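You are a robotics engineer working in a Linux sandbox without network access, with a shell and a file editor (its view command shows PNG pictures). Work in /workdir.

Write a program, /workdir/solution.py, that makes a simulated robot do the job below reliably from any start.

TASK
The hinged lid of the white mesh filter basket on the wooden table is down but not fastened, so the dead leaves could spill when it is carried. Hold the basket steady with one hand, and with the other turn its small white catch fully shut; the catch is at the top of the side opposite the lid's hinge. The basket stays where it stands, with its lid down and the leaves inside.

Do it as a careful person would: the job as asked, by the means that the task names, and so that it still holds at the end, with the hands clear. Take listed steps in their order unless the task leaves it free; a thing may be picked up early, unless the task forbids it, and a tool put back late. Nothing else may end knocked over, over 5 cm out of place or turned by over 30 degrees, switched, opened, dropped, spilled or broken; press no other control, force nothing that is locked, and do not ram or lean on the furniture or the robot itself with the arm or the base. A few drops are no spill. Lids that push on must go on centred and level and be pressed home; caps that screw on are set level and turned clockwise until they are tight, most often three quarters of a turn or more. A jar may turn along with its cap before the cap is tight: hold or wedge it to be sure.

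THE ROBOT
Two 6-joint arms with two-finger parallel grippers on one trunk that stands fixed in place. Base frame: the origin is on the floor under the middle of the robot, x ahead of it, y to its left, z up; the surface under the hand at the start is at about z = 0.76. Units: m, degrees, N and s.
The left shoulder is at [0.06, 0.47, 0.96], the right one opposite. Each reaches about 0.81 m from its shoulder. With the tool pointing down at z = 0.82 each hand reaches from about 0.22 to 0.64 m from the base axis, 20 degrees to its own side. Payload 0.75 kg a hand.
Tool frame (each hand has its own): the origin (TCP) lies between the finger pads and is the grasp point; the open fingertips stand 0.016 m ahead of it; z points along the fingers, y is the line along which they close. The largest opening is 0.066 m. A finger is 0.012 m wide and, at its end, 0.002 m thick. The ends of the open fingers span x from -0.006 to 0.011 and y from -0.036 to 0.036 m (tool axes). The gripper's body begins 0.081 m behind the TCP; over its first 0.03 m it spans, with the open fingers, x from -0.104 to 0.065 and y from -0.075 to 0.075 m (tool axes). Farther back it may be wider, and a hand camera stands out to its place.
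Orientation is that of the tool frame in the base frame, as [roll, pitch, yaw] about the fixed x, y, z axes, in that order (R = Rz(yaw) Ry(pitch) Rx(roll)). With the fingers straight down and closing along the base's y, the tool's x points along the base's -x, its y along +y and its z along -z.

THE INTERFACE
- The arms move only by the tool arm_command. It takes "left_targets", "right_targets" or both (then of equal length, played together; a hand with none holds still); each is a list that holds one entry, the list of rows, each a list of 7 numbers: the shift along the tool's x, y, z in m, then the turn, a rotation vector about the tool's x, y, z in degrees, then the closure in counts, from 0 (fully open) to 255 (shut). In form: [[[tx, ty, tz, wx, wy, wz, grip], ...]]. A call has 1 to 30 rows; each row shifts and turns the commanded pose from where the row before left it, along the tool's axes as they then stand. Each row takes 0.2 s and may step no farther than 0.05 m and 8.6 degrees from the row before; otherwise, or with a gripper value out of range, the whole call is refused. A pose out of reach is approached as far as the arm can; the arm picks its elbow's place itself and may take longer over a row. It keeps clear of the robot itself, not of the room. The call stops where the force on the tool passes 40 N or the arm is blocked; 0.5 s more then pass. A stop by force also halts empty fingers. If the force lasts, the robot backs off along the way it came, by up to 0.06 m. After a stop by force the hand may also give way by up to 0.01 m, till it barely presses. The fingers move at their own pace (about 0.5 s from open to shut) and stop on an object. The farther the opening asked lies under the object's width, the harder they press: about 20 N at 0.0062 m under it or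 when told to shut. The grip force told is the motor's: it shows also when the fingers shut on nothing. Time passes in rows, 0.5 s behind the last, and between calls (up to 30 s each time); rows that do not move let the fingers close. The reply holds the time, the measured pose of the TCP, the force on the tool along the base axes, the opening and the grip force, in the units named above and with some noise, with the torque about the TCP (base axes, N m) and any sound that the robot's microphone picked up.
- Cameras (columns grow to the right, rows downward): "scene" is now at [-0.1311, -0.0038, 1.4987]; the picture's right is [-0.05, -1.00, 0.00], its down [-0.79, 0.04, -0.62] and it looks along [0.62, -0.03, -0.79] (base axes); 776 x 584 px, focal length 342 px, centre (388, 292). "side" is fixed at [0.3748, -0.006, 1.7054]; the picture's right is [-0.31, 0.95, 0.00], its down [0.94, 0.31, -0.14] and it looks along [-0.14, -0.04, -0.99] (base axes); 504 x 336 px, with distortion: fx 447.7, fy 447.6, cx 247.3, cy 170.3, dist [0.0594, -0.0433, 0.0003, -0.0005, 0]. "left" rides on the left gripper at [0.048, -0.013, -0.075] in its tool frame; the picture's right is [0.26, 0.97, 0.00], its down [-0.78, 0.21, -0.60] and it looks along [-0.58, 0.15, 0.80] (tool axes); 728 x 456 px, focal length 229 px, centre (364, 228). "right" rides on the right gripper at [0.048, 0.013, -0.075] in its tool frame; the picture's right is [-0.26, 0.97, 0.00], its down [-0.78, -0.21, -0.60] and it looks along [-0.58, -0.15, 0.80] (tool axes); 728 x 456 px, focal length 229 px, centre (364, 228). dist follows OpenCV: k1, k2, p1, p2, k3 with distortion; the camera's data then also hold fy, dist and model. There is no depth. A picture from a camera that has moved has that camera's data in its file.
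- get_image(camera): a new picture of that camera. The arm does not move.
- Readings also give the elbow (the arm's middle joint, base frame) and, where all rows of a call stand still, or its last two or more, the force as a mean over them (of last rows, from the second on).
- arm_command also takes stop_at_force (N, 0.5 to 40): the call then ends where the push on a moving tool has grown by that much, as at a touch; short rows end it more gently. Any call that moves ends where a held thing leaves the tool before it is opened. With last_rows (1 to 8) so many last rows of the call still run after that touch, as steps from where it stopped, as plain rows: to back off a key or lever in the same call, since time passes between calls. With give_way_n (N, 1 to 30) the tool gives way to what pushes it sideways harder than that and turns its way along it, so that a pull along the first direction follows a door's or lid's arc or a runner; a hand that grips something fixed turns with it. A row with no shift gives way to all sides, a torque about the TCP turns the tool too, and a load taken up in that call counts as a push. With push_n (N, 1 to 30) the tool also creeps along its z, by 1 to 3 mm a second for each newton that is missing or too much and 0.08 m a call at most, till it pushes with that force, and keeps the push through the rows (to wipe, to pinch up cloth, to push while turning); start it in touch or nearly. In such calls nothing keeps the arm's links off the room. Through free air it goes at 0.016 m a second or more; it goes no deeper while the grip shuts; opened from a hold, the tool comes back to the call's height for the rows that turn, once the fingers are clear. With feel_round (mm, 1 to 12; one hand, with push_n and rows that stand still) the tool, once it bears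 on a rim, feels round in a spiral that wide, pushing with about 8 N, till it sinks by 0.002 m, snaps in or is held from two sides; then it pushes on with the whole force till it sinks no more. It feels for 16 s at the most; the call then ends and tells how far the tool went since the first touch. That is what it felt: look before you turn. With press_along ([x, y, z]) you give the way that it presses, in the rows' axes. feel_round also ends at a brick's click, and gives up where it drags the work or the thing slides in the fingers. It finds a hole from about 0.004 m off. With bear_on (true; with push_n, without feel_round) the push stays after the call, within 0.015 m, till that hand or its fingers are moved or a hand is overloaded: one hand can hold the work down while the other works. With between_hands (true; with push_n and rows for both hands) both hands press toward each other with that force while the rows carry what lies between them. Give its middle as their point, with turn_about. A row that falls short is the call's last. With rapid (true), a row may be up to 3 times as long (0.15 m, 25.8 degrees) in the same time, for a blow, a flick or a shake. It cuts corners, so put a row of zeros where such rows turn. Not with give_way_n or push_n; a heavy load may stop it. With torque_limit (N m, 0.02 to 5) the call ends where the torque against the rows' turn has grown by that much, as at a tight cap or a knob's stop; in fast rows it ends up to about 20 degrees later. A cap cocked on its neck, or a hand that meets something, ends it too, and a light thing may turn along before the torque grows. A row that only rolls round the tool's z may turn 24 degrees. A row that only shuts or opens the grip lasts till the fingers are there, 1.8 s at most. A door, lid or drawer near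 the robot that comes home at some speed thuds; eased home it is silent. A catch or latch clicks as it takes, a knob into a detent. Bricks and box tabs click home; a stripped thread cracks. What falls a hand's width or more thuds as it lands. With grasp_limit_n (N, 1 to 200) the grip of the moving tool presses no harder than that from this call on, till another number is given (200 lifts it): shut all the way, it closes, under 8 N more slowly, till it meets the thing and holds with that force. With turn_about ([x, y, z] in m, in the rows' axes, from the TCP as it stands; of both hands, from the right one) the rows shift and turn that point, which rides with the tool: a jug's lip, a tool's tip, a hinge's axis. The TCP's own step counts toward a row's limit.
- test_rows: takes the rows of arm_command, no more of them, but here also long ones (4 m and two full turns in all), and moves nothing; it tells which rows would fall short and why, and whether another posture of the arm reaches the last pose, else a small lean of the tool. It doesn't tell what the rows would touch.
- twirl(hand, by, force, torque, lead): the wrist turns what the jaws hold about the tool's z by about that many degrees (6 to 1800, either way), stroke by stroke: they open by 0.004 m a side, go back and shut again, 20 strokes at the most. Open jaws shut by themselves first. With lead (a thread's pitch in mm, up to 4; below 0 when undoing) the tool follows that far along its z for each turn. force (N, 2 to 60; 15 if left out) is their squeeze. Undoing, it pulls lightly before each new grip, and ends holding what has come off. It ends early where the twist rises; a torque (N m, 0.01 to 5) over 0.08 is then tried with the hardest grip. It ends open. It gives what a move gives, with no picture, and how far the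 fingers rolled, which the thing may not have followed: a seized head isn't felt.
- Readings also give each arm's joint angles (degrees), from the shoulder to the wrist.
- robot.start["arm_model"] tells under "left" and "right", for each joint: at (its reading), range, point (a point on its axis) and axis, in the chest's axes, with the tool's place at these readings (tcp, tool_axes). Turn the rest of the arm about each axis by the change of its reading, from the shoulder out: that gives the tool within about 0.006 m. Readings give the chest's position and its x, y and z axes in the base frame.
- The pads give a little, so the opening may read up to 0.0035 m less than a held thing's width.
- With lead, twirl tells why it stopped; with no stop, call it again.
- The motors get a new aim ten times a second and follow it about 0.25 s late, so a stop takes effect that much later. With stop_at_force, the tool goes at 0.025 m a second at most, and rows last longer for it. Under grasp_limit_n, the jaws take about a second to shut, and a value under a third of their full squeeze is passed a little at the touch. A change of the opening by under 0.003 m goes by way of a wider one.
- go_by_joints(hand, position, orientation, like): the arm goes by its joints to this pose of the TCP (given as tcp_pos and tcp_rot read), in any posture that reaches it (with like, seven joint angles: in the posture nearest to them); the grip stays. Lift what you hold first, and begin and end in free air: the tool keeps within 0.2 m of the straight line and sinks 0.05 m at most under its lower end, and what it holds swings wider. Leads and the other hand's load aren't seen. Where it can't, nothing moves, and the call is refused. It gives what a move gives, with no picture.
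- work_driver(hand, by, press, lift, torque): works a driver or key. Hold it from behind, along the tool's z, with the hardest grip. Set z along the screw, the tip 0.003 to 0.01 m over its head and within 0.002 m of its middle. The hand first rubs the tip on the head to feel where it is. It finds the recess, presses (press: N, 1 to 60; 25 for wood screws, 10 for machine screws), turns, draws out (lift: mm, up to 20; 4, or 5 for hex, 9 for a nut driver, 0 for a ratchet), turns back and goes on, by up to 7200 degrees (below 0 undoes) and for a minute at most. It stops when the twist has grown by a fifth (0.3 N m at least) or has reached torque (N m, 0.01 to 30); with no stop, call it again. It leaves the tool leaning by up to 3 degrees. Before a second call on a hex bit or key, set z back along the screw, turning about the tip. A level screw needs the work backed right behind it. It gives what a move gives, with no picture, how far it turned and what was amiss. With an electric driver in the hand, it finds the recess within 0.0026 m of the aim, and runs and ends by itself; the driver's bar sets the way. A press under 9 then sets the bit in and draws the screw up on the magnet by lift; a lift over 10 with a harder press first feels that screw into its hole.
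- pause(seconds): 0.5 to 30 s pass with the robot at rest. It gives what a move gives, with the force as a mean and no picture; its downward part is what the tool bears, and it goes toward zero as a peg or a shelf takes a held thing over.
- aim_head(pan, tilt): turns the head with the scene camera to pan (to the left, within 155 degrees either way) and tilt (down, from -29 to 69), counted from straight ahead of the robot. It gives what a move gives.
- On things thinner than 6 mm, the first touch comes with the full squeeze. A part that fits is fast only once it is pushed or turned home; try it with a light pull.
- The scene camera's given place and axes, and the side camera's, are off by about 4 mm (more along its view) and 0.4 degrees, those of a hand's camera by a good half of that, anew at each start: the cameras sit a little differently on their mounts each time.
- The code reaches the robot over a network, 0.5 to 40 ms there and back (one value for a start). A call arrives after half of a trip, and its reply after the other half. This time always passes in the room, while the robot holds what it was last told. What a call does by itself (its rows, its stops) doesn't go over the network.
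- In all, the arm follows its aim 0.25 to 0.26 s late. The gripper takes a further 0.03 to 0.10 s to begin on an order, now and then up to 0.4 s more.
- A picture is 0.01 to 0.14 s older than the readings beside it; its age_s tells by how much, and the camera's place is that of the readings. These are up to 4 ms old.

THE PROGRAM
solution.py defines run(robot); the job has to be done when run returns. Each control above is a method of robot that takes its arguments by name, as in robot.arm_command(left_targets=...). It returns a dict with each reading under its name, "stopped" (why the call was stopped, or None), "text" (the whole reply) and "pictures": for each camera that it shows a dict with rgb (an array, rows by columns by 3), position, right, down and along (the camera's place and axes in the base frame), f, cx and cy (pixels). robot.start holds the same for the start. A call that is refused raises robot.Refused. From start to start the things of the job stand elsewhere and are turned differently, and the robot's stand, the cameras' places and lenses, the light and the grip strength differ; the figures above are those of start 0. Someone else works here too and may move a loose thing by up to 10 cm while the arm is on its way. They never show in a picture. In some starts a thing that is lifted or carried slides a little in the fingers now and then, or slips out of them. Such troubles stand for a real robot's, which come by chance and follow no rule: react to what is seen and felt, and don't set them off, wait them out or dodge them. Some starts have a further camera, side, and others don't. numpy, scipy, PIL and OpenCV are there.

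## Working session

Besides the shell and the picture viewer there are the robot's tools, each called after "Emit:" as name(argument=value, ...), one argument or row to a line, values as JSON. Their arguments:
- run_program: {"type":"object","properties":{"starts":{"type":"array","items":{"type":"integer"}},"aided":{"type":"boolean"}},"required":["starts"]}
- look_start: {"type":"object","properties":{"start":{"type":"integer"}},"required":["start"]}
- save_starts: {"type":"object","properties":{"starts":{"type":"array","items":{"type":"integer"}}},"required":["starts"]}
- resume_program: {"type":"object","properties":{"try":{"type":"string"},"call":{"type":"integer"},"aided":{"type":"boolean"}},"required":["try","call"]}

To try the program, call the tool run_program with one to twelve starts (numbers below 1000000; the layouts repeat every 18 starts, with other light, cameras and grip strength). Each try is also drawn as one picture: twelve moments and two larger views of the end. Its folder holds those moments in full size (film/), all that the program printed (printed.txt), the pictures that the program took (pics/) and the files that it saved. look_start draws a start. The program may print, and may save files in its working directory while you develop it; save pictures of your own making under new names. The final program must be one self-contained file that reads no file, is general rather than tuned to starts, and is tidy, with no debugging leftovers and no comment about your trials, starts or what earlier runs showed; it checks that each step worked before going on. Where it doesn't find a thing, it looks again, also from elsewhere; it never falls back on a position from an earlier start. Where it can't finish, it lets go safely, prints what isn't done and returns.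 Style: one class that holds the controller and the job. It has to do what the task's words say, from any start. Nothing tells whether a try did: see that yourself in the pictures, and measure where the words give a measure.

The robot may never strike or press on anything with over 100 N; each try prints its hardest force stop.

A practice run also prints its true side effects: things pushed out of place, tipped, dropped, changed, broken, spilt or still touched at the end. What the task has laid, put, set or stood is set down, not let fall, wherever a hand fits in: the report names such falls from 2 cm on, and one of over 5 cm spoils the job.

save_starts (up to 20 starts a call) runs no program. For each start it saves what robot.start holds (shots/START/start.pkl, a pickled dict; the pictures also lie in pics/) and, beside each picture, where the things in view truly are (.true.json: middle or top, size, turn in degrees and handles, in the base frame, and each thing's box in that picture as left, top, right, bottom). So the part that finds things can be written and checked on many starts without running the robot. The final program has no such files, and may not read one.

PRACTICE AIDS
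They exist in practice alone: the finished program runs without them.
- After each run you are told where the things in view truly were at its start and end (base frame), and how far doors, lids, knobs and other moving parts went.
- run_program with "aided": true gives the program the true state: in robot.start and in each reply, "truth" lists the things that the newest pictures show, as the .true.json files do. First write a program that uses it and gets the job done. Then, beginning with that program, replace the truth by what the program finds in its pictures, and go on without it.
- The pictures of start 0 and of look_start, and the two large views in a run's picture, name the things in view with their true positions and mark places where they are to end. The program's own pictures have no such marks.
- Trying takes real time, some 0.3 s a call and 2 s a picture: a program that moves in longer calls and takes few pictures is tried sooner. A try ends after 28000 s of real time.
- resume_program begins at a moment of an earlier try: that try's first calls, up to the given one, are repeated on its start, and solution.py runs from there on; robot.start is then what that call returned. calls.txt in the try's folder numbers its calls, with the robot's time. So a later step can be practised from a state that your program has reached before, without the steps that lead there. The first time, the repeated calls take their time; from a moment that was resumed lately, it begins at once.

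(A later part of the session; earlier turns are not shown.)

Emit:
run_program(
  starts=[0,13,8],
  aided=true,
)

```text
start 0: the program ran to its end; ended at 467 s after 348 calls; force stops 0; side effects: none; picture: runs/011_start0/film.png
truly, at the start (base frame, m): filter basket middle [0.363, -0.034, 0.839], turned 82.0 degrees; filter basket catch middle [0.366, 0.051, 0.921], turned to 0.0 degrees (shut 90.0, open 0.0); filter basket lid middle [0.361, -0.035, 0.91], turned to -0.0 degrees (shut 0.0, open 120.0); dead leaf middle [0.324, -0.063, 0.771], turned 122.0 degrees; dead leaf middle [0.389, -0.062, 0.771], turned 72.0 degrees; dead leaf middle [0.424, -0.07, 0.771], turned 102.0 degrees; dead leaf middle [0.312, 0.002, 0.771], turned 32.0 degrees; dead leaf middle [0.401, 0.002, 0.771], turned 94.0 degrees; dead leaf middle [0.435, -0.003, 0.771], turned 67.0 degrees; large o-ring middle [0.36, 0.43, 0.762], turned 90.0 degrees; rear right guide roller middle [0.587, -0.367, 0.788], turned to -0.0 degrees (shut 0.0, open 360.0); spray bottle trigger middle [0.403, 0.586, 0.985], turned to -0.0 degrees (shut 0.0, open 20.0); power switch middle [0.649, 0.372, 0.841], turned to -14.0 degrees (shut -14.0, open 14.0); control box middle [0.59, 0.45, 0.843], turned 90.0 degrees; small o-ring middle [0.42, 0.51, 0.762], turned 90.0 degrees
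truly, at the end (base frame, m): filter basket middle [0.365, -0.038, 0.839], turned 81.0 degrees; filter basket catch middle [0.369, 0.047, 0.921], turned to -0.0 degrees (shut 90.0, open 0.0); spray bottle trigger middle [0.403, 0.586, 0.985], turned to -0.0 degrees (shut 0.0, open 20.0); filter basket lid middle [0.362, -0.039, 0.91], turned to 0.2 degrees (shut 0.0, open 120.0); large o-ring middle [0.36, 0.43, 0.762], turned 90.0 degrees; dead leaf middle [0.325, -0.067, 0.771], turned 121.0 degrees; small o-ring middle [0.42, 0.51, 0.762], turned 90.0 degrees; dead leaf middle [0.39, -0.067, 0.771], turned 71.0 degrees; spray bottle middle [0.39, 0.62, 0.895], turned 110.0 degrees; dead leaf middle [0.425, -0.075, 0.771], turned 101.0 degrees; control box middle [0.59, 0.45, 0.843], turned 90.0 degrees; rear right guide roller middle [0.587, -0.367, 0.788], turned to -0.0 degrees (shut 0.0, open 360.0); right hood latch middle [0.7, -0.436, 1.106], turned to 0.0 degrees (shut 90.0, open 0.0); power switch middle [0.649, 0.372, 0.841], turned to -14.0 degrees (shut -14.0, open 14.0); dead leaf middle [0.315, -0.001, 0.771], turned 31.0 degrees; cleaner hood middle [0.66, -0.545, 0.998], turned to 80.0 degrees (shut 0.0, open 100.0)
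truly, parts that move: filter basket catch turns from 90 (shut) to 0 (open) degrees: 0 at the start, 0 to 0 on the way, -0 at the end; filter basket lid turns from 0 (shut) to 120 (open) degrees: -0 at the start, -0 to 0.4 on the way, 0.2 at the end; rear right guide roller turns from 0 (shut) to 360 (open) degrees: -0 at the start, -0 to -0 on the way, -0 at the end; spray bottle trigger turns from 0 (shut) to 20 (open) degrees: -0 at the start, -0 to -0 on the way, -0 at the end; power switch turns from -14 (shut) to 14 (open) degrees: -14 at the start, -14 to -14 on the way, -14 at the end; right hood latch turns from 90 (shut) to 0 (open) degrees: 0 at the start, 0 to 0 on the way, 0 at the end; cleaner hood turns from 0 (shut) to 100 (open) degrees: 80 at the start, 80 to 80 on the way, 80 at the end; rear right wheel turns from 0 (shut) to 360 (open) degrees: -0 at the start, -0 to -0 on the way, -0 at the end
.0 bend 90 w 44.2 F 0 seen [383.2  52.2 927.3] ([0.364, -0.037, 0.839], 82.0) CATCH -0.0
 85 r n3 212/225 tip [-159.   -36.9   18.8] lean 35 lat 35 yaw -1.1 bend 92 w 44.2 F 0 seen [383.2  50.2 926.3] ([0.364, -0.037, 0.839], 82.0) CATCH -0.0
 86 r n3 204/221 tip [-160.6  -34.9   18.4] lean 35 lat 35 yaw -0.9 bend 92 w 44.2 F 0 seen [383.2  50.2 926.1] ([0.364, -0.037, 0.839], 82.0) CATCH -0.0
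 87 r n4 174/204 tip [-159.   -35.2  -11.9] lean 35 lat 35 yaw -0.9 bend 95 w 44.2 F 0 seen [383.8  48.3 925.3] ([0.364, -0.037, 0.839], 82.0) CATCH -0.0
 88 r n3 167/203 tip [-160.5  -35.3  -11.8] lean 35 lat 35 yaw -1.0 bend 95 w 44.2 F 0 seen [383.9  48.8 925.1] ([0.364, -0.037, 0.839], 82.0) CATCH -0.0
grip 89 r n1 160/203 tip [-160.4  -35.2  -11.9] lean 35 lat 35 yaw -1.1 bend 95 w 30.1 F 0 seen [383.8  48.6 925.2] ([0.364, -0.037, 0.839], 82.0) CATCH -0.0
grip 90 r n1 158/188 tip [-159.3  -35.   -11.4] lean 35 lat 35 yaw -1.2 bend 95 w 15.4 F 13 seen [384.2  47.3 925.2] ([0.365, -0.037, 0.839], 82.0) CATCH 0.0
 91 l n0 323/326 tip [19.  15.5 75.9] lean 7 lat 7 yaw 3.0 bend 58 w 43.9 F 0 seen [372.   35.4 921.2] ([0.365, -0.037, 0.839], 82.0) CATCH -0.0
 92 l n2 303/306 tip [ 7.8  4.5 52.3] lean 10 lat 7 yaw 0.1 bend 60 w 29.7 F 0 seen [369.8  35.5 921. ] ([0.365, -0.038, 0.839], 82.0) CATCH 0.0
ANGLE 0 0.77 ([0.365, -0.038, 0.839], 82.0) CATCH 0.0
 93 l n4 248/259 tip [ 0.4 -2.7 18.9] lean 10 lat 7 yaw 0.2 bend 61 w 10.9 F 0 seen [367.9  36.2 920.7] ([0.365, -0.038, 0.839], 81.0) CATCH 0.0
 94 l n8 234/253 tip [ 2.1  0.5 16.7] lean 9 lat 7 yaw 0.2 bend 62 w 10.9 F 0 seen [367.8  36.2 920.7] ([0.365, -0.038, 0.839], 81.0) CATCH -0.0
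 95 l n8 231/253 tip [ 2.2  0.1 17.2] lean 9 lat 7 yaw 0.3 bend 62 w 10.9 F 0 seen [368.   36.  921.1] ([0.365, -0.038, 0.839], 81.0) CATCH -0.0
 96 l n2 239/255 tip [ 1.6 -0.5 18.6] lean 9 lat 7 yaw 0.3 bend 62 w 10.9 F 0 seen [368.4  36.1 920.9] ([0.365, -0.038, 0.839], 81.0) CATCH -0.0
 97 l n0 235/255 tip [ 1.5 -0.5 18.6] lean 9 lat 7 yaw 0.3 bend 62 w 10.9 F 0 seen [368.4  36.1 920.9] ([0.365, -0.038, 0.839], 81.0) CATCH -0.0
Setback: the left hand does not get to its place
done 98 r n1 158/190 tip [-159.4  -34.9  -11.3] lean 35 lat 35 yaw -0.8 bend 95 w 15.3 F 12 seen [384.8  46.8 925.4] ([0.365, -0.038, 0.839], 81.0) CATCH 0.0
grip 99 r n1 169/203 tip [-159.5  -34.9  -11.2] lean 35 lat 35 yaw -0.7 bend 95 w 44.8 F 0 seen [385.   46.9 925.1] ([0.365, -0.038, 0.839], 81.0) CATCH -0.0
Not done: the catch was not seen fully shut.

start 13: the program ran to its end; ended at 378 s after 277 calls; force stops 0; side effects: none; picture: runs/011_start13/film.png
truly, at the start (base frame, m): filter basket middle [0.471, -0.142, 0.839], turned 84.0 degrees; filter basket catch middle [0.471, -0.057, 0.921], turned to 0.0 degrees (shut 90.0, open 0.0); filter basket lid middle [0.469, -0.143, 0.91], turned to -0.0 degrees (shut 0.0, open 120.0); dead leaf middle [0.433, -0.173, 0.771], turned 124.0 degrees; dead leaf middle [0.419, -0.108, 0.771], turned 34.0 degrees; dead leaf middle [0.498, -0.169, 0.771], turned 74.0 degrees; dead leaf middle [0.533, -0.176, 0.771], turned 104.0 degrees; dead leaf middle [0.508, -0.105, 0.771], turned 96.0 degrees; dead leaf middle [0.542, -0.109, 0.771], turned 69.0 degrees; rear right guide roller middle [0.587, -0.317, 0.788], turned to -0.0 degrees (shut 0.0, open 360.0); rear right wheel middle [0.672, -0.316, 0.835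], turned to -0.0 degrees (shut 0.0, open 360.0); cleaner hood middle [0.66, -0.495, 0.998], turned to 80.0 degrees (shut 0.0, open 100.0)
truly, at the end (base frame, m): filter basket middle [0.471, -0.145, 0.839], turned 85.0 degrees; filter basket catch middle [0.469, -0.06, 0.921], turned to 0.0 degrees (shut 90.0, open 0.0); filter basket lid middle [0.468, -0.146, 0.91], turned to 0.0 degrees (shut 0.0, open 120.0); spray bottle trigger middle [0.403, 0.636, 0.985], turned to -0.0 degrees (shut 0.0, open 20.0); large o-ring middle [0.36, 0.48, 0.762], turned 90.0 degrees; dead leaf middle [0.418, -0.112, 0.771], turned 35.0 degrees; dead leaf middle [0.498, -0.172, 0.771], turned 75.0 degrees; dead leaf middle [0.533, -0.178, 0.771], turned 105.0 degrees; rear right guide roller middle [0.587, -0.317, 0.788], turned to -0.0 degrees (shut 0.0, open 360.0); right hood latch middle [0.7, -0.386, 1.106], turned to 0.0 degrees (shut 90.0, open 0.0); dead leaf middle [0.507, -0.108, 0.771], turned 97.0 degrees; cleaner hood middle [0.66, -0.495, 0.998], turned to 80.0 degrees (shut 0.0, open 100.0); small o-ring middle [0.42, 0.56, 0.762], turned 90.0 degrees; dead leaf middle [0.541, -0.11, 0.771], turned 70.0 degrees; control box middle [0.59, 0.5, 0.843], turned 90.0 degrees; hood safety button middle [0.696, -0.386, 0.911], slid to -0.0 (shut 0.0, open 0.003)
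truly, parts that move: filter basket catch turns from 90 (shut) to 0 (open) degrees: 0 at the start, 0 to 0 on the way, 0 at the end; filter basket lid turns from 0 (shut) to 120 (open) degrees: -0 at the start, -0 to 0.3 on the way, 0 at the end; rear right guide roller turns from 0 (shut) to 360 (open) degrees: -0 at the start, -0 to -0 on the way, -0 at the end; rear right wheel turns from 0 (shut) to 360 (open) degrees: -0 at the start, -0 to -0 on the way, -0 at the end; cleaner hood turns from 0 (shut) to 100 (open) degrees: 80 at the start, 80 to 80 on the way, 80 at the end; power switch turns from -14 (shut) to 14 (open) degrees: -14 at the start, -14 to -14 on the way, -14 at the end; spray bottle trigger turns from 0 (shut) to 20 (open) degrees: -0 at the start, -0 to -0 on the way, -0 at the end; right hood latch turns from 90 (shut) to 0 (open) degrees: 0 at the start, 0 to 0 on the way, 0 at the end
 35 lat 35 yaw -1.2 bend 98 w 43.5 F 0 seen [473.4 -61.9 909.1] ([0.471, -0.145, 0.839], 85.0) CATCH 0.0
grip 78 r n1 150/194 tip [-161.4   48.9  -11.3] lean 35 lat 35 yaw -1.1 bend 98 w 27.7 F 0 seen [473.  -61.7 909.4] ([0.471, -0.145, 0.839], 85.0) CATCH 0.0
grip 79 r n1 117/160 tip [-159.6   49.2  -10.6] lean 35 lat 35 yaw -1.3 bend 98 w 14.6 F 12 seen [472.9 -62.4 909.5] ([0.47, -0.145, 0.839], 85.0) CATCH 0.0
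 80 l n0 377/386 tip [22.2 30.3 75.9] lean 34 lat 29 yaw 0.2 bend 46 w 43.8 F 0 seen [473.8 -55.7 914.8] ([0.47, -0.145, 0.839], 85.0) CATCH 0.0
 81 l n2 337/341 tip [21.7 18.1 49.1] lean 32 lat 26 yaw -0.0 bend 43 w 30.2 F 0 seen [474.  -56.2 915.3] ([0.47, -0.145, 0.839], 85.0) CATCH 0.0
ANGLE 0 0.87 ([0.47, -0.145, 0.839], 85.0) CATCH 0.0
 82 l n8 285/286 tip [ 1.8  0.2 18.5] lean 32 lat 26 yaw -0.0 bend 33 w 11.0 F 0 seen [474.1 -56.7 915.6] ([0.471, -0.145, 0.839], 85.0) CATCH 0.0
 83 l n1 286/287 tip [ 1.2  0.3 18.6] lean 32 lat 26 yaw -0.0 bend 33 w 11.0 F 0 seen [474.3 -56.8 915.5] ([0.471, -0.145, 0.839], 85.0) CATCH 0.0
 84 l n7 268/277 tip [ 1.3 -0.2  6.9] lean 32 lat 26 yaw -0.1 bend 35 w 11.0 F 0 seen [473.9 -56.9 915.7] ([0.471, -0.145, 0.839], 85.0) CATCH 0.0
 85 l n0 268/277 tip [ 1.3 -0.2  6.8] lean 32 lat 26 yaw -0.1 bend 35 w 11.0 F 0 seen [474.  -56.9 915.8] ([0.471, -0.145, 0.839], 85.0) CATCH 0.0
 86 l n0 266/276 tip [ 1.3 -0.2  6.7] lean 32 lat 26 yaw -0.1 bend 35 w 11.0 F 0 seen [474.  -56.9 915.8] ([0.471, -0.145, 0.839], 85.0) CATCH 0.0
 87 l n0 267/276 tip [ 1.3 -0.2  6.7] lean 32 lat 26 yaw -0.1 bend 35 w 11.0 F 0 seen [474.  -56.9 915.8] ([0.471, -0.145, 0.839], 85.0) CATCH 0.0
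 88 l n0 269/276 tip [ 1.4 -0.2  6.7] lean 32 lat 26 yaw -0.1 bend 35 w 11.0 F 0 seen [473.9 -56.9 915.7] ([0.471, -0.145, 0.839], 85.0) CATCH 0.0
Setback: the left hand does not get to its place
done 89 l n1 266/276 tip [ 1.5 -0.3  6.5] lean 32 lat 26 yaw -0.1 bend 35 w 11.0 F 0 seen [473.9 -56.9 915.7] ([0.471, -0.145, 0.839], 85.0) CATCH 0.0
grip 90 l n1 271/280 tip [1.  0.3 6.4] lean 32 lat 26 yaw -0.0 bend 35 w 18.0 F 0 seen [474.  -56.8 915.5] ([0.471, -0.145, 0.839], 85.0) CATCH 0.0
done 91 r n2 114/162 tip [-159.7   49.2  -10.4] lean 35 lat 35 yaw -1.2 bend 97 w 14.6 F 13 seen [473.2 -62.2 909.2] ([0.471, -0.145, 0.839], 85.0) CATCH 0.0
grip 92 r n1 157/211 tip [-161.1   49.6  -11.5] lean 35 lat 35 yaw -1.6 bend 97 w 43.7 F 0 seen [473.  -62.2 909.2] ([0.471, -0.145, 0.839], 85.0) CATCH 0.0
Not done: the catch was not seen fully shut.

start 8: the program ran to its end; ended at 207 s after 148 calls; force stops 0; side effects: none; picture: runs/011_start8/film.png
truly, at the start (base frame, m): filter basket middle [0.485, 0.045, 0.839], turned -58.0 degrees; filter basket catch middle [0.537, -0.022, 0.921], turned to 0.0 degrees (shut 90.0, open 0.0); filter basket lid middle [0.486, 0.048, 0.91], turned to -0.0 degrees (shut 0.0, open 120.0); dead leaf middle [0.415, 0.034, 0.771], turned -38.0 degrees; dead leaf middle [0.447, 0.05, 0.771], turned -68.0 degrees; dead leaf middle [0.497, 0.093, 0.771], turned -18.0 degrees; dead leaf middle [0.449, -0.024, 0.771], turned -73.0 degrees; dead leaf middle [0.478, -0.007, 0.771], turned -46.0 degrees; dead leaf middle [0.547, 0.05, 0.771], turned -108.0 degrees
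truly, at the end (base frame, m): filter basket middle [0.484, 0.047, 0.839], turned -58.0 degrees; filter basket catch middle [0.531, -0.019, 0.921], turned to 90.0 degrees (shut 90.0, open 0.0); filter basket lid middle [0.485, 0.049, 0.91], turned to -0.0 degrees (shut 0.0, open 120.0); spray bottle trigger middle [0.402, 0.636, 0.985], turned to -0.0 degrees (shut 0.0, open 20.0); large o-ring middle [0.36, 0.48, 0.762], turned 90.0 degrees; right hood latch middle [0.7, -0.386, 1.106], turned to 0.0 degrees (shut 90.0, open 0.0); rear right guide roller middle [0.587, -0.317, 0.788], turned to -0.0 degrees (shut 0.0, open 360.0); cleaner hood middle [0.66, -0.495, 0.998], turned to 80.0 degrees (shut 0.0, open 100.0); dead leaf middle [0.496, 0.095, 0.771], turned -18.0 degrees; dead leaf middle [0.445, 0.052, 0.771], turned -68.0 degrees; dead leaf middle [0.414, 0.036, 0.771], turned -38.0 degrees; small o-ring middle [0.42, 0.56, 0.762], turned 90.0 degrees; control box middle [0.59, 0.5, 0.843], turned 90.0 degrees; power switch middle [0.649, 0.422, 0.841], turned to -14.0 degrees (shut -14.0, open 14.0); dead leaf middle [0.448, -0.023, 0.771], turned -73.0 degrees; rear right wheel middle [0.672, -0.315, 0.835], turned to -0.0 degrees (shut 0.0, open 360.0)
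truly, parts that move: filter basket catch turns from 90 (shut) to 0 (open) degrees: 0 at the start, 0 to 90 on the way, 90 at the end; filter basket lid turns from 0 (shut) to 120 (open) degrees: -0 at the start, -0 to 0.3 on the way, -0 at the end; power switch turns from -14 (shut) to 14 (open) degrees: -14 at the start, -14 to -14 on the way, -14 at the end; right hood latch turns from 90 (shut) to 0 (open) degrees: 0 at the start, 0 to 0 on the way, 0 at the end; rear right guide roller turns from 0 (shut) to 360 (open) degrees: -0 at the start, -0 to -0 on the way, -0 at the end; cleaner hood turns from 0 (shut) to 100 (open) degrees: 80 at the start, 80 to 80 on the way, 80 at the end; rear right wheel turns from 0 (shut) to 360 (open) degrees: -0 at the start, -0 to -0 on the way, -0 at the end; spray bottle trigger turns from 0 (shut) to 20 (open) degrees: -0 at the start, -0 to -0 on the way, -0 at the end
[530.6 -21.1 922.7] ([0.483, 0.047, 0.839], -58.0) CATCH -0.0
done 25 r n2 153/153 tip [-1.7  0.1  6.6] lean 26 lat -26 yaw 102.9 bend 37 w 6.2 F 14 seen [532.4 -20.7 922.5] ([0.484, 0.048, 0.839], -58.0) CATCH 90.0
grip 26 r n1 176/177 tip [-2.8  0.5  7.6] lean 26 lat -26 yaw 104.2 bend 38 w 18.2 F 0 seen [531.7 -21.2 922.2] ([0.484, 0.047, 0.839], -58.0) CATCH 84.2
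 27 r n3 235/240 tip [  5.  -23.   50.4] lean 25 lat -25 yaw 89.6 bend 41 w 30.2 F 0 seen [532.  -19.  923.5] ([0.484, 0.047, 0.839], -58.0) CATCH 84.2
ANGLE 84 0.68 ([0.484, 0.047, 0.839], -58.0) CATCH 84.2
 28 r n4 114/124 tip [-1.8 -0.1 20.8] lean 27 lat -26 yaw 83.7 bend 37 w 10.8 F 0 seen [531.9 -19.9 922.3] ([0.484, 0.047, 0.839], -58.0) CATCH 84.2
 29 r n8 100/111 tip [-0.4 -0.4 19.3] lean 26 lat -26 yaw 84.1 bend 37 w 10.8 F 0 seen [531.7 -19.9 922.5] ([0.484, 0.047, 0.839], -58.0) CATCH 84.2
 30 r n8 103/107 tip [-1.8 -0.4  7.3] lean 26 lat -25 yaw 84.3 bend 38 w 10.8 F 0 seen [531.5 -21.1 921.9] ([0.484, 0.047, 0.839], -58.0) CATCH 84.2
 31 r n5 96/103 tip [-0.6 -0.5  7.2] lean 27 lat -26 yaw 84.2 bend 40 w 10.8 F 0 seen [531.2 -21.3 922. ] ([0.484, 0.047, 0.839], -58.0) CATCH 84.6
STOP stopped in row 1 (right hand): the held thing left the tool; the commanded pose is now the measured one
grip 32 r n1 68/69 tip [-0.  -0.1  8. ] lean 27 lat -26 yaw 84.4 bend 40 w 6.0 F 0 seen [530.6 -21.  922.2] ([0.483, 0.047, 0.839], -59.0) CATCH 86.0
grip 33 r n2 73/75 tip [-0.3  0.2  7.7] lean 27 lat -26 yaw 84.5 bend 40 w 3.9 F 14 seen [530.7 -21.2 922.2] ([0.483, 0.047, 0.839], -59.0) CATCH 86.3
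done 34 r n2 149/149 tip [0.5 0.1 7.4] lean 27 lat -27 yaw 103.1 bend 40 w 6.0 F 16 seen [531.5 -21.3 922.4] ([0.484, 0.047, 0.839], -58.0) CATCH 90.0
grip 35 r n1 175/175 tip [ 0.5 -0.9  7. ] lean 26 lat -26 yaw 104.2 bend 40 w 17.7 F 0 seen [531.4 -21.4 922.3] ([0.484, 0.047, 0.839], -58.0) CATCH 90.0
 36 r n3 228/236 tip [  6.  -23.2  48.4] lean 26 lat -26 yaw 90.1 bend 43 w 30.0 F 0 seen [531.2 -19.5 923.4] ([0.484, 0.047, 0.839], -58.0) CATCH 90.0
ANGLE 92 0.61 ([0.484, 0.047, 0.839], -58.0) CATCH 90.0
done 37 l n1 270/316 tip [-159.5   47.9  -11.2] lean 37 lat 35 yaw -0.1 bend 85 w 16.1 F 12 seen [528.  -22.3 920.4] ([0.484, 0.047, 0.839], -58.0) CATCH 90.0
grip 38 l n1 274/359 tip [-159.9   48.1  -11.6] lean 37 lat 35 yaw -0.2 bend 85 w 43.6 F 0 seen [528.2 -22.5 920. ] ([0.484, 0.047, 0.839], -58.0) CATCH 90.0
The catch is shut, the lid is down and the basket stands 2 mm from where it was found.
```

```bash
cd /workdir && cut -c1-150 runs/011_start0/printed.txt | head -60
```

```text
plan [360.4  48.7] 87 right [-170.1  -35.7    0.1] left (-1, 0, 10)
  0 r n6 269/270 tip [-185.2  -26.4   68.3] lean 33 lat 33 yaw 3.6 bend 89 w 43.8 F 0 seen [381.6  55.6 927.7] ([0.363, -0.034, 0.839], 82.0) CATCH 0.
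  1 l n2 341/345 tip [21.  14.8 79.4] lean 7 lat 6 yaw 2.9 bend 59 w 43.8 F 0 seen [370.   39.2 920.5] ([0.363, -0.034, 0.839], 82.0) CATCH 0.0
  2 r n0 263/268 tip [-185.   -27.    66.9] lean 34 lat 34 yaw 3.3 bend 89 w 43.8 F 0 seen [381.3  54.9 926.5] ([0.363, -0.034, 0.839], 82.0) CATCH 0.
  3 r n1 212/223 tip [-159.3  -35.5   18.5] lean 35 lat 35 yaw -0.8 bend 91 w 43.8 F 0 seen [381.3  53.  925.6] ([0.363, -0.034, 0.839], 82.0) CATCH 0
  4 r n3 175/202 tip [-158.5  -34.4  -11.8] lean 36 lat 36 yaw -1.3 bend 94 w 43.8 F 0 seen [381.9  51.  924.5] ([0.363, -0.034, 0.839], 82.0) CATCH 0
  5 r n5 169/203 tip [-160.8  -35.3  -12. ] lean 35 lat 35 yaw -1.2 bend 94 w 43.8 F 0 seen [382.2  51.3 924.5] ([0.363, -0.034, 0.839], 82.0) CATCH 0
grip  6 r n1 159/201 tip [-161.   -35.2  -11.7] lean 35 lat 35 yaw -1.3 bend 94 w 28.2 F 0 seen [382.2  51.4 924.3] ([0.363, -0.034, 0.839], 82.0) CAT
grip  7 r n1 160/187 tip [-159.1  -35.3  -11.8] lean 35 lat 35 yaw -1.1 bend 94 w 15.0 F 13 seen [382.3  49.5 925.6] ([0.363, -0.035, 0.839], 82.0) CA
  8 l n0 331/334 tip [21.1 14.1 77.9] lean 8 lat 7 yaw 2.8 bend 59 w 43.8 F 0 seen [370.   37.5 922.1] ([0.363, -0.035, 0.839], 82.0) CATCH 0.0
  9 l n2 308/311 tip [ 8.1  4.  54.8] lean 10 lat 7 yaw 0.2 bend 60 w 30.2 F 0 seen [367.9  37.3 922.3] ([0.363, -0.035, 0.839], 82.0) CATCH 0.0
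ANGLE -1 0.80 ([0.363, -0.035, 0.839], 82.0) CATCH 0.0
 10 l n2 245/260 tip [ 0.9 -2.1 18.1] lean 10 lat 8 yaw 0.3 bend 62 w 11.1 F 0 seen [365.5  38.1 921.7] ([0.363, -0.035, 0.839], 82.0) CATCH 0.0
 11 l n2 238/256 tip [ 1.1  0.5 18. ] lean 9 lat 7 yaw -0.1 bend 62 w 11.1 F 0 seen [365.6  38.  921.9] ([0.363, -0.035, 0.839], 82.0) CATCH 0.0
 12 l n1 228/250 tip [ 1.4 -0.9  6.1] lean 10 lat 8 yaw 0.2 bend 65 w 11.1 F 0 seen [364.6  38.1 922. ] ([0.363, -0.035, 0.839], 82.0) CATCH 0.0
 13 l n5 225/243 tip [1.6 0.4 6.1] lean 10 lat 8 yaw 0.1 bend 65 w 11.1 F 0 seen [364.6  38.  922. ] ([0.363, -0.035, 0.84], 82.0) CATCH 0.0
 14 l n1 227/246 tip [1.4 0.1 6.3] lean 10 lat 8 yaw 0.1 bend 65 w 11.1 F 0 seen [364.7  38.  922. ] ([0.363, -0.035, 0.84], 82.0) CATCH 0.0
 15 l n0 227/246 tip [1.4 0.1 6.3] lean 10 lat 8 yaw 0.1 bend 65 w 11.1 F 0 seen [364.7  38.  922. ] ([0.363, -0.035, 0.84], 82.0) CATCH 0.0
 16 l n0 227/246 tip [1.3 0.1 6.3] lean 10 lat 8 yaw 0.1 bend 65 w 11.1 F 0 seen [364.6  37.9 922.1] ([0.363, -0.035, 0.84], 82.0) CATCH 0.0
Setback: the left hand does not get to its place
done 17 l n1 226/247 tip [ 1.2 -0.   6.5] lean 10 lat 8 yaw 0.1 bend 65 w 11.1 F 0 seen [364.7  37.9 922. ] ([0.363, -0.035, 0.84], 82.0) CATCH 0.0
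grip 18 l n1 226/248 tip [ 0.9 -0.2  6.7] lean 10 lat 8 yaw 0.1 bend 65 w 18.0 F 0 seen [364.8  38.2 922. ] ([0.363, -0.036, 0.84], 82.0) CATCH 0.0
done 19 r n2 157/187 tip [-159.1  -35.3  -11.9] lean 35 lat 35 yaw -1.2 bend 94 w 15.0 F 13 seen [382.4  48.8 925.8] ([0.363, -0.036, 0.84], 82.0) CAT
grip 20 r n1 167/201 tip [-161.7  -35.7  -12.3] lean 35 lat 35 yaw -1.1 bend 94 w 44.1 F 0 seen [382.5  50.2 924.4] ([0.363, -0.035, 0.839], 82.0) CAT
plan [360.2  47.9] 87 right [-170.1  -35.7    0.1] left (-1, 0, 10)
 21 r n7 260/268 tip [-185.6  -26.7   67.8] lean 34 lat 34 yaw 3.5 bend 89 w 44.1 F 0 seen [381.8  53.9 926.9] ([0.363, -0.035, 0.839], 82.0) CATCH 0.
 22 l n2 339/342 tip [20.7 15.5 79.6] lean 7 lat 7 yaw 3.2 bend 59 w 44.1 F 0 seen [369.8  37.5 920.9] ([0.363, -0.035, 0.839], 82.0) CATCH 0.0
 23 r n0 257/267 tip [-185.4  -27.    66.5] lean 34 lat 34 yaw 3.4 bend 89 w 44.1 F 0 seen [381.8  54.1 926.9] ([0.363, -0.035, 0.839], 82.0) CATCH 0.
 24 r n3 208/224 tip [-159.4  -35.8   18.5] lean 35 lat 35 yaw -1.2 bend 92 w 44.1 F 0 seen [381.1  52.1 925.8] ([0.363, -0.035, 0.839], 82.0) CATCH 0
 25 r n1 173/201 tip [-159.3  -33.8  -12.1] lean 36 lat 36 yaw -1.1 bend 95 w 44.1 F 0 seen [382.1  50.  924.4] ([0.363, -0.035, 0.839], 82.0) CATCH 0
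 26 r n3 165/203 tip [-161.   -35.5  -12. ] lean 35 lat 35 yaw -1.5 bend 94 w 44.1 F 0 seen [382.3  50.3 924.5] ([0.363, -0.035, 0.839], 82.0) CATCH 0
grip 27 r n1 166/203 tip [-160.3  -36.7  -11.1] lean 35 lat 35 yaw -1.3 bend 94 w 28.3 F 0 seen [382.4  50.4 924.7] ([0.363, -0.035, 0.839], 82.0) CAT
grip 28 r n1 163/193 tip [-159.4  -36.7  -10.7] lean 35 lat 35 yaw -1.0 bend 94 w 15.0 F 13 seen [382.4  49.8 924.4] ([0.363, -0.035, 0.839], 82.0) CA
 29 l n0 326/329 tip [18.7 15.3 79.2] lean 7 lat 7 yaw 3.1 bend 59 w 44.1 F 0 seen [370.4  38.2 920.7] ([0.363, -0.035, 0.839], 82.0) CATCH 0.0
 30 l n2 312/314 tip [ 7.5  3.8 54.5] lean 10 lat 7 yaw 0.3 bend 61 w 30.2 F 0 seen [368.3  38.1 920.4] ([0.363, -0.035, 0.839], 82.0) CATCH -0.0
ANGLE -1 0.77 ([0.363, -0.035, 0.839], 82.0) CATCH -0.0
 31 l n7 247/261 tip [ 0.7 -2.3 18.1] lean 10 lat 7 yaw 0.2 bend 63 w 11.1 F 0 seen [365.9  39.3 919.9] ([0.363, -0.035, 0.839], 82.0) CATCH -0.0
 32 l n3 241/258 tip [ 1.5 -0.2 18.6] lean 9 lat 7 yaw 0.2 bend 64 w 11.1 F 0 seen [366.   39.2 920.3] ([0.363, -0.035, 0.839], 82.0) CATCH 0.0
 33 l n0 247/258 tip [ 1.5 -0.2 18.7] lean 9 lat 7 yaw 0.2 bend 64 w 11.1 F 0 seen [366.1  39.1 920.3] ([0.363, -0.035, 0.839], 82.0) CATCH 0.0
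 34 l n0 241/258 tip [ 1.5 -0.3 18.7] lean 9 lat 7 yaw 0.2 bend 64 w 11.1 F 0 seen [366.1  39.1 920.3] ([0.363, -0.035, 0.839], 82.0) CATCH 0.0
 35 l n0 242/257 tip [ 1.4 -0.3 18.8] lean 9 lat 7 yaw 0.2 bend 64 w 11.1 F 0 seen [366.1  39.2 920.3] ([0.363, -0.035, 0.839], 82.0) CATCH 0.0
Setback: the left hand does not get to its place
done 36 r n1 163/193 tip [-159.5  -36.7  -10.7] lean 35 lat 35 yaw -1.0 bend 94 w 15.0 F 13 seen [382.4  49.9 924.5] ([0.363, -0.035, 0.839], 82.0) CA
grip 37 r n1 175/207 tip [-159.2  -37.7  -10.4] lean 35 lat 35 yaw -1.1 bend 94 w 44.0 F 0 seen [382.4  50.2 924.8] ([0.363, -0.035, 0.839], 82.0) CAT
plan [360.2  47.5] 87 right [-170.1  -35.7    0.1] left (-1, 0, 10)
 38 r n7 263/270 tip [-185.5  -25.3   66.3] lean 33 lat 33 yaw 3.5 bend 89 w 44.0 F 0 seen [381.7  53.5 926.7] ([0.363, -0.035, 0.839], 82.0) CATCH 0.
 39 l n2 334/338 tip [20.  15.5 78.1] lean 7 lat 6 yaw 2.9 bend 59 w 43.9 F 0 seen [370.3  37.9 920.5] ([0.363, -0.035, 0.839], 82.0) CATCH 0.0
 40 r n0 261/268 tip [-185.3  -26.7   65.7] lean 33 lat 33 yaw 3.3 bend 89 w 44.0 F 0 seen [381.9  53.6 926.8] ([0.363, -0.035, 0.839], 82.0) CATCH 0.
 41 r n1 208/223 tip [-159.4  -35.5   19.1] lean 35 lat 35 yaw -0.7 bend 92 w 44.0 F 0 seen [381.8  51.7 925.7] ([0.363, -0.035, 0.839], 82.0) CATCH 0
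 42 r n1 171/201 tip [-159.1  -34.   -12.3] lean 36 lat 36 yaw -1.1 bend 95 w 44.0 F 0 seen [382.8  49.9 924.5] ([0.363, -0.035, 0.839], 82.0) CATCH 0
 43 r n5 168/202 tip [-161.8  -35.7  -12.4] lean 35 lat 35 yaw -1.4 bend 94 w 44.0 F 0 seen [382.8  49.8 924.5] ([0.363, -0.035, 0.839], 82.0) CATCH 0
grip 44 r n1 161/201 tip [-161.   -36.2  -11.9] lean 35 lat 35 yaw -1.2 bend 94 w 31.6 F 1 seen [382.3  49.7 924.5] ([0.363, -0.035, 0.839], 82.0) CAT
grip 45 r n1 163/189 tip [-159.3  -35.9  -11.3] lean 35 lat 35 yaw -1.0 bend 94 w 15.3 F 13 seen [382.9  49.2 924.6] ([0.363, -0.036, 0.839], 82.0) CA
 46 l n0 320/326 tip [18.8 15.8 77.8] lean 7 lat 7 yaw 3.0 bend 59 w 43.9 F 0 seen [371.   37.3 920.7] ([0.363, -0.036, 0.839], 82.0) CATCH 0.0
 47 l n2 310/312 tip [ 7.1  3.7 53.6] lean 10 lat 7 yaw 0.1 bend 61 w 30.0 F 0 seen [368.8  37.4 920.8] ([0.364, -0.036, 0.839], 82.0) CATCH 0.0
ANGLE -2 0.77 ([0.364, -0.036, 0.839], 82.0) CATCH 0.0
 48 l n4 247/260 tip [-0.  -2.9 18. ] lean 10 lat 7 yaw 0.2 bend 63 w 11.0 F 0 seen [366.4  38.7 920.6] ([0.364, -0.036, 0.839], 82.0) CATCH 0.0
 49 l n2 242/259 tip [ 1.6  0.8 17.9] lean 9 lat 7 yaw 0.0 bend 63 w 11.0 F 0 seen [366.5  38.3 921.2] ([0.364, -0.036, 0.839], 82.0) CATCH 0.0
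 50 l n1 245/257 tip [ 1.4 -0.  18.3] lean 10 lat 7 yaw -0.1 bend 63 w 11.0 F 0 seen [366.5  38.2 920.9] ([0.364, -0.036, 0.839], 82.0) CATCH 0.0
 51 l n2 231/253 tip [ 1.6 -1.2  5.7] lean 11 lat 8 yaw 0.3 bend 66 w 11.0 F 0 seen [365.6  38.6 921.1] ([0.364, -0.036, 0.839], 82.0) CATCH 0.0
```

```bash
cd /workdir && cut -c1-150 runs/011_start13/printed.txt | head -44; cut -c1-150 runs/011_start8/printed.txt | head -32
```

```text
plan [470.2 -65.5] 89 right [-170.1   48.3    0.1] left (-1, 0, 0)
  0 r n6 342/374 tip [-187.3   51.4   74.3] lean 37 lat 37 yaw 1.0 bend 92 w 44.3 F 0 seen [476.3 -61.7 908.9] ([0.471, -0.142, 0.839], 84.0) CATCH 0.
  1 l n2 369/370 tip [22.7 29.2 75.1] lean 33 lat 28 yaw 0.8 bend 44 w 43.7 F 0 seen [475.7 -52.6 915. ] ([0.471, -0.142, 0.839], 84.0) CATCH 0.0
  2 r n0 294/368 tip [-187.4   50.2   70.4] lean 37 lat 37 yaw 0.7 bend 92 w 44.3 F 0 seen [475.3 -62.7 909.2] ([0.471, -0.142, 0.839], 84.0) CATCH 0.
  3 r n1 230/268 tip [-163.8   49.1   17.2] lean 35 lat 35 yaw -1.6 bend 96 w 44.3 F 0 seen [474.9 -60.1 909.3] ([0.471, -0.142, 0.839], 84.0) CATCH 0
  4 r n3 229/270 tip [-161.2   47.6   18.3] lean 35 lat 35 yaw -0.7 bend 95 w 44.3 F 0 seen [474.7 -60.2 909.9] ([0.471, -0.142, 0.839], 84.0) CATCH 0
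  5 r n2 160/213 tip [-161.7   48.6  -11.6] lean 35 lat 35 yaw -0.8 bend 98 w 44.3 F 0 seen [474.3 -59.5 909.4] ([0.471, -0.142, 0.839], 84.0) CATCH 0
grip  6 r n1 149/194 tip [-161.6   48.8  -11.7] lean 35 lat 35 yaw -0.9 bend 98 w 28.2 F 0 seen [474.2 -59.4 909.5] ([0.471, -0.142, 0.839], 84.0) CAT
grip  7 r n1 125/160 tip [-159.1   49.2  -11.9] lean 35 lat 35 yaw -1.0 bend 98 w 14.8 F 13 seen [474.  -61.1 911.2] ([0.471, -0.143, 0.839], 84.0) CA
  8 l n0 367/370 tip [23.8 29.2 73.5] lean 33 lat 28 yaw 0.5 bend 44 w 43.7 F 0 seen [475.6 -54.5 916.6] ([0.471, -0.143, 0.839], 84.0) CATCH 0.0
  9 l n2 340/341 tip [21.  17.1 48.4] lean 32 lat 26 yaw 0.0 bend 41 w 30.0 F 0 seen [475.7 -54.3 916.7] ([0.471, -0.143, 0.839], 84.0) CATCH 0.0
ANGLE 0 0.88 ([0.471, -0.143, 0.839], 84.0) CATCH 0.0
 10 l n8 285/286 tip [ 1.6  0.1 19. ] lean 32 lat 26 yaw -0.1 bend 32 w 11.0 F 0 seen [475.8 -55.1 917.3] ([0.471, -0.143, 0.839], 84.0) CATCH -0.0
 11 l n0 284/286 tip [ 1.5  0.2 18.9] lean 32 lat 26 yaw -0.1 bend 32 w 11.0 F 0 seen [475.8 -55.1 917.4] ([0.471, -0.143, 0.839], 84.0) CATCH -0.0
 12 l n0 285/286 tip [ 1.6  0.1 19.1] lean 32 lat 26 yaw -0.1 bend 32 w 11.0 F 0 seen [475.7 -55.1 917.3] ([0.471, -0.143, 0.839], 84.0) CATCH -0.0
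 13 l n0 285/286 tip [ 1.6  0.  19.1] lean 32 lat 26 yaw -0.1 bend 32 w 11.0 F 0 seen [475.7 -55.1 917.3] ([0.471, -0.143, 0.839], 84.0) CATCH -0.0
 14 l n0 285/286 tip [ 1.6  0.  19.1] lean 32 lat 26 yaw -0.1 bend 32 w 11.0 F 0 seen [475.7 -55.1 917.2] ([0.471, -0.143, 0.839], 84.0) CATCH -0.0
Setback: the left hand does not get to its place
done 15 r n1 115/161 tip [-159.2   49.2  -11.6] lean 35 lat 35 yaw -0.9 bend 98 w 14.8 F 13 seen [474.5 -60.4 911.1] ([0.471, -0.143, 0.839], 84.0) CA
grip 16 r n1 155/208 tip [-161.6   49.1  -12.5] lean 35 lat 35 yaw -0.9 bend 98 w 44.0 F 0 seen [474.2 -59.6 909.5] ([0.471, -0.143, 0.839], 84.0) CAT
plan [470.2 -65.7] 89 right [-170.1   48.3    0.1] left (-1, 0, 0)
 17 r n7 341/370 tip [-187.6   52.8   75.3] lean 37 lat 37 yaw 1.1 bend 92 w 44.0 F 0 seen [476.8 -62.  908.8] ([0.471, -0.143, 0.839], 84.0) CATCH 0.
 18 l n2 377/380 tip [24.  30.2 74.9] lean 34 lat 29 yaw 0.6 bend 47 w 44.0 F 0 seen [475.4 -52.9 914.9] ([0.471, -0.143, 0.839], 84.0) CATCH 0.0
 19 r n0 306/364 tip [-188.    51.8   71.6] lean 37 lat 37 yaw 0.8 bend 93 w 44.0 F 0 seen [475.4 -62.7 908.8] ([0.471, -0.143, 0.839], 84.0) CATCH 0.
 20 r n1 205/265 tip [-163.8   48.6   16.9] lean 35 lat 35 yaw -1.8 bend 95 w 44.0 F 0 seen [474.8 -60.5 909.2] ([0.471, -0.143, 0.839], 84.0) CATCH 0
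 21 r n1 159/211 tip [-161.    48.2  -11.7] lean 35 lat 35 yaw -1.3 bend 98 w 44.0 F 0 seen [474.2 -59.7 909.5] ([0.471, -0.143, 0.839], 84.0) CATCH 0
grip 22 r n1 143/189 tip [-161.3   49.3  -14.3] lean 35 lat 35 yaw -1.3 bend 98 w 28.4 F 0 seen [474.1 -59.4 909.8] ([0.471, -0.143, 0.839], 84.0) CAT
grip 23 r n1 116/158 tip [-158.9   49.4  -13.1] lean 35 lat 35 yaw -1.4 bend 98 w 15.3 F 13 seen [474.  -60.5 909.9] ([0.471, -0.143, 0.839], 84.0) CA
 24 l n0 376/381 tip [23.6 30.2 74.3] lean 34 lat 29 yaw 0.4 bend 47 w 44.0 F 0 seen [475.3 -53.8 915.2] ([0.471, -0.143, 0.839], 84.0) CATCH 0.0
 25 l n2 340/342 tip [22.3 17.9 48.8] lean 32 lat 26 yaw -0.3 bend 44 w 29.9 F 0 seen [475.2 -54.2 915.4] ([0.471, -0.143, 0.839], 84.0) CATCH 0.0
ANGLE 0 0.85 ([0.471, -0.143, 0.839], 84.0) CATCH 0.0
 26 l n2 285/287 tip [ 1.4  0.4 19.3] lean 32 lat 26 yaw 0.0 bend 33 w 10.8 F 0 seen [475.6 -54.9 915.7] ([0.471, -0.143, 0.839], 84.0) CATCH 0.0
 27 l n4 268/273 tip [ 1.6 -0.5  7.2] lean 32 lat 26 yaw -0.1 bend 36 w 10.8 F 0 seen [475.3 -54.8 915.6] ([0.471, -0.143, 0.839], 84.0) CATCH 0.0
 28 l n0 268/275 tip [ 1.6 -0.5  7.2] lean 32 lat 26 yaw -0.1 bend 36 w 10.8 F 0 seen [475.3 -54.9 915.7] ([0.471, -0.143, 0.839], 84.0) CATCH 0.0
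 29 l n0 267/274 tip [ 1.6 -0.6  7.3] lean 32 lat 26 yaw -0.1 bend 36 w 10.8 F 0 seen [475.2 -54.9 915.7] ([0.471, -0.143, 0.839], 84.0) CATCH 0.0
 30 l n0 271/274 tip [ 1.6 -0.6  7.5] lean 32 lat 26 yaw -0.1 bend 36 w 10.8 F 0 seen [475.2 -55.  915.5] ([0.471, -0.143, 0.839], 84.0) CATCH 0.0
 31 l n0 273/274 tip [ 1.6 -0.7  7.5] lean 32 lat 26 yaw -0.1 bend 36 w 10.8 F 0 seen [475.2 -55.  915.4] ([0.471, -0.143, 0.839], 84.0) CATCH 0.0
Setback: the left hand does not get to its place
done 32 l n1 269/274 tip [ 1.5 -0.7  7.6] lean 32 lat 26 yaw -0.1 bend 36 w 10.8 F 0 seen [475.3 -54.8 915.6] ([0.471, -0.143, 0.839], 84.0) CATCH 0.0
grip 33 l n1 277/280 tip [ 1.5 -0.8  7.7] lean 32 lat 26 yaw -0.1 bend 36 w 18.1 F 0 seen [475.2 -54.9 915.5] ([0.471, -0.143, 0.839], 84.0) CATCH 0.0
done 34 r n2 113/157 tip [-159.    49.4  -12.9] lean 35 lat 35 yaw -1.2 bend 98 w 15.2 F 13 seen [474.1 -59.9 909.6] ([0.471, -0.143, 0.839], 84.0) CA
grip 35 r n1 156/212 tip [-159.1   49.3  -13.1] lean 35 lat 35 yaw -1.2 bend 98 w 44.4 F 0 seen [474.1 -60.  909.7] ([0.471, -0.143, 0.839], 84.0) CAT
plan [469.6 -66. ] 89 right [-170.1   48.3    0.1] left (-1, 0, 0)
 36 r n7 305/377 tip [-187.5   51.    73.3] lean 38 lat 38 yaw 1.1 bend 92 w 44.4 F 0 seen [475.2 -63.4 908.4] ([0.471, -0.143, 0.839], 84.0) CATCH 0.
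plan [530.7 -19.6] -53 left [-170.3   51.5    0.5] right (-1, 0, 0)
  0 l n6 441/452 tip [-189.3   49.4   67. ] lean 37 lat 34 yaw 2.7 bend 82 w 44.1 F 0 seen [531.3 -24.9 920.8] ([0.485, 0.045, 0.839], -58.0) CATCH 0.
  1 r n2 258/269 tip [  3.2 -36.1  72.6] lean 25 lat -0 yaw 2.5 bend 42 w 44.0 F 0 seen [531.1 -18.8 922.6] ([0.485, 0.045, 0.839], -58.0) CATCH 0.0
  2 l n0 441/453 tip [-188.2   50.7   67.6] lean 37 lat 34 yaw 2.8 bend 82 w 44.1 F 0 seen [531.4 -25.  920.8] ([0.485, 0.045, 0.839], -58.0) CATCH 0.
  3 l n1 376/411 tip [-159.8   47.6   19.7] lean 37 lat 35 yaw -1.2 bend 82 w 44.1 F 0 seen [530.6 -24.5 920.3] ([0.485, 0.045, 0.839], -58.0) CATCH 0
  4 l n2 372/407 tip [-160.6   46.9   19.4] lean 37 lat 35 yaw -1.2 bend 82 w 44.1 F 0 seen [530.8 -24.4 920.4] ([0.485, 0.045, 0.839], -58.0) CATCH 0
  5 l n3 303/360 tip [-159.8   48.7  -11.1] lean 37 lat 35 yaw -1.3 bend 85 w 44.1 F 0 seen [529.6 -24.2 920. ] ([0.485, 0.045, 0.839], -58.0) CATCH 0
  6 l n3 298/360 tip [-161.1   46.6  -11.9] lean 37 lat 35 yaw -0.9 bend 85 w 44.1 F 0 seen [529.5 -23.8 920.1] ([0.485, 0.045, 0.839], -58.0) CATCH 0
  7 l n5 298/362 tip [-161.3   46.6  -11.2] lean 37 lat 35 yaw -1.0 bend 85 w 44.1 F 0 seen [529.5 -23.9 920.4] ([0.485, 0.045, 0.839], -58.0) CATCH 0
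  8 l n0 293/363 tip [-161.3   46.7  -11.1] lean 37 lat 35 yaw -1.1 bend 85 w 44.1 F 0 seen [529.6 -23.9 920.5] ([0.485, 0.045, 0.839], -58.0) CATCH 0
  9 l n0 291/363 tip [-161.3   46.8  -11.1] lean 37 lat 35 yaw -1.1 bend 85 w 44.1 F 0 seen [529.7 -23.9 920.4] ([0.485, 0.045, 0.839], -58.0) CATCH 0
Setback: the left hand does not get to its place
done 10 l n1 298/364 tip [-161.2   46.5  -11.1] lean 37 lat 35 yaw -1.0 bend 85 w 44.1 F 0 seen [529.7 -23.9 920.5] ([0.485, 0.045, 0.839], -58.0) CAT
grip 11 l n1 300/365 tip [-161.2   46.6  -10.9] lean 37 lat 35 yaw -1.0 bend 85 w 44.1 F 0 seen [529.6 -23.9 920.4] ([0.485, 0.045, 0.839], -58.0) CAT
plan [530.7 -19.6] -53 left [-170.3   51.5    0.5] right (-1, 0, 0)
 12 l n7 441/451 tip [-189.    49.1   68.8] lean 37 lat 34 yaw 2.8 bend 82 w 44.1 F 0 seen [531.4 -25.3 921. ] ([0.485, 0.045, 0.839], -58.0) CATCH 0.
 13 r n2 257/269 tip [  3.1 -35.6  72.6] lean 25 lat -0 yaw 2.5 bend 42 w 44.0 F 0 seen [531.2 -18.8 922.6] ([0.485, 0.045, 0.839], -58.0) CATCH 0.0
 14 l n0 438/451 tip [-187.4   50.6   68.6] lean 37 lat 34 yaw 2.8 bend 82 w 44.1 F 0 seen [531.5 -25.  921. ] ([0.485, 0.045, 0.839], -58.0) CATCH 0.
 15 l n1 373/412 tip [-161.1   48.6   20.7] lean 37 lat 35 yaw -1.1 bend 82 w 44.1 F 0 seen [530.6 -24.1 920.3] ([0.485, 0.045, 0.839], -58.0) CATCH 0
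 16 l n2 300/360 tip [-160.7   47.8  -11.5] lean 37 lat 35 yaw -1.4 bend 85 w 44.1 F 0 seen [529.5 -24.1 920.1] ([0.485, 0.045, 0.839], -58.0) CATCH 0
grip 17 l n1 272/326 tip [-161.    47.8  -12.6] lean 37 lat 35 yaw -1.2 bend 85 w 27.9 F 0 seen [529.3 -23.6 920.2] ([0.485, 0.045, 0.839], -58.0) CAT
grip 18 l n1 259/310 tip [-158.6   47.6  -12.3] lean 37 lat 35 yaw -0.7 bend 85 w 16.1 F 13 seen [527.9 -22.  921.5] ([0.484, 0.046, 0.839], -58.0) CA
 19 r n0 231/246 tip [  4.7 -34.   71.6] lean 25 lat 0 yaw 2.5 bend 42 w 44.0 F 0 seen [530.  -17.4 924.6] ([0.484, 0.046, 0.839], -58.0) CATCH 0.0
 20 r n2 215/237 tip [  2.4 -23.2  52.9] lean 27 lat 4 yaw 0.1 bend 43 w 30.1 F 0 seen [531.  -18.4 924.6] ([0.484, 0.046, 0.84], -58.0) CATCH 0.0
ANGLE 0 0.59 ([0.484, 0.046, 0.84], -58.0) CATCH 0.0
 21 r n9 142/165 tip [-1.3  0.  21.7] lean 27 lat 4 yaw 0.1 bend 36 w 10.8 F 0 seen [530.9 -19.6 923.9] ([0.484, 0.046, 0.84], -58.0) CATCH 0.0
 22 r n3 121/147 tip [-0.8  0.4 10.2] lean 27 lat 4 yaw 0.1 bend 38 w 10.8 F 0 seen [531.1 -20.8 923.1] ([0.484, 0.047, 0.839], -58.0) CATCH 0.0
grip 23 r n1 116/148 tip [-1.3  0.3 11.8] lean 27 lat 4 yaw 0.1 bend 38 w 6.1 F 0 seen [530.8 -20.5 922.9] ([0.484, 0.047, 0.839], -58.0) CATCH 0.0
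grip 24 r n2 102/136 tip [-0.5  1.8  8.4] lean 26 lat 4 yaw 0.4 bend 38 w 2.8 F 14 seen [530.6 -21.1 922.7] ([0.483, 0.047, 0.839], -58.0) CATCH -0.0
done 25 r n2 153/153 tip [-1.7  0.1  6.6] lean 26 lat -26 yaw 102.9 bend 37 w 6.2 F 14 seen [532.4 -20.7 922.5] ([0.484, 0.048, 0.839], -58.0) CATCH 9
grip 26 r n1 176/177 tip [-2.8  0.5  7.6] lean 26 lat -26 yaw 104.2 bend 38 w 18.2 F 0 seen [531.7 -21.2 922.2] ([0.484, 0.047, 0.839], -58.0) CATCH 8
 27 r n3 235/240 tip [  5.  -23.   50.4] lean 25 lat -25 yaw 89.6 bend 41 w 30.2 F 0 seen [532.  -19.  923.5] ([0.484, 0.047, 0.839], -58.0) CATCH 84.
```

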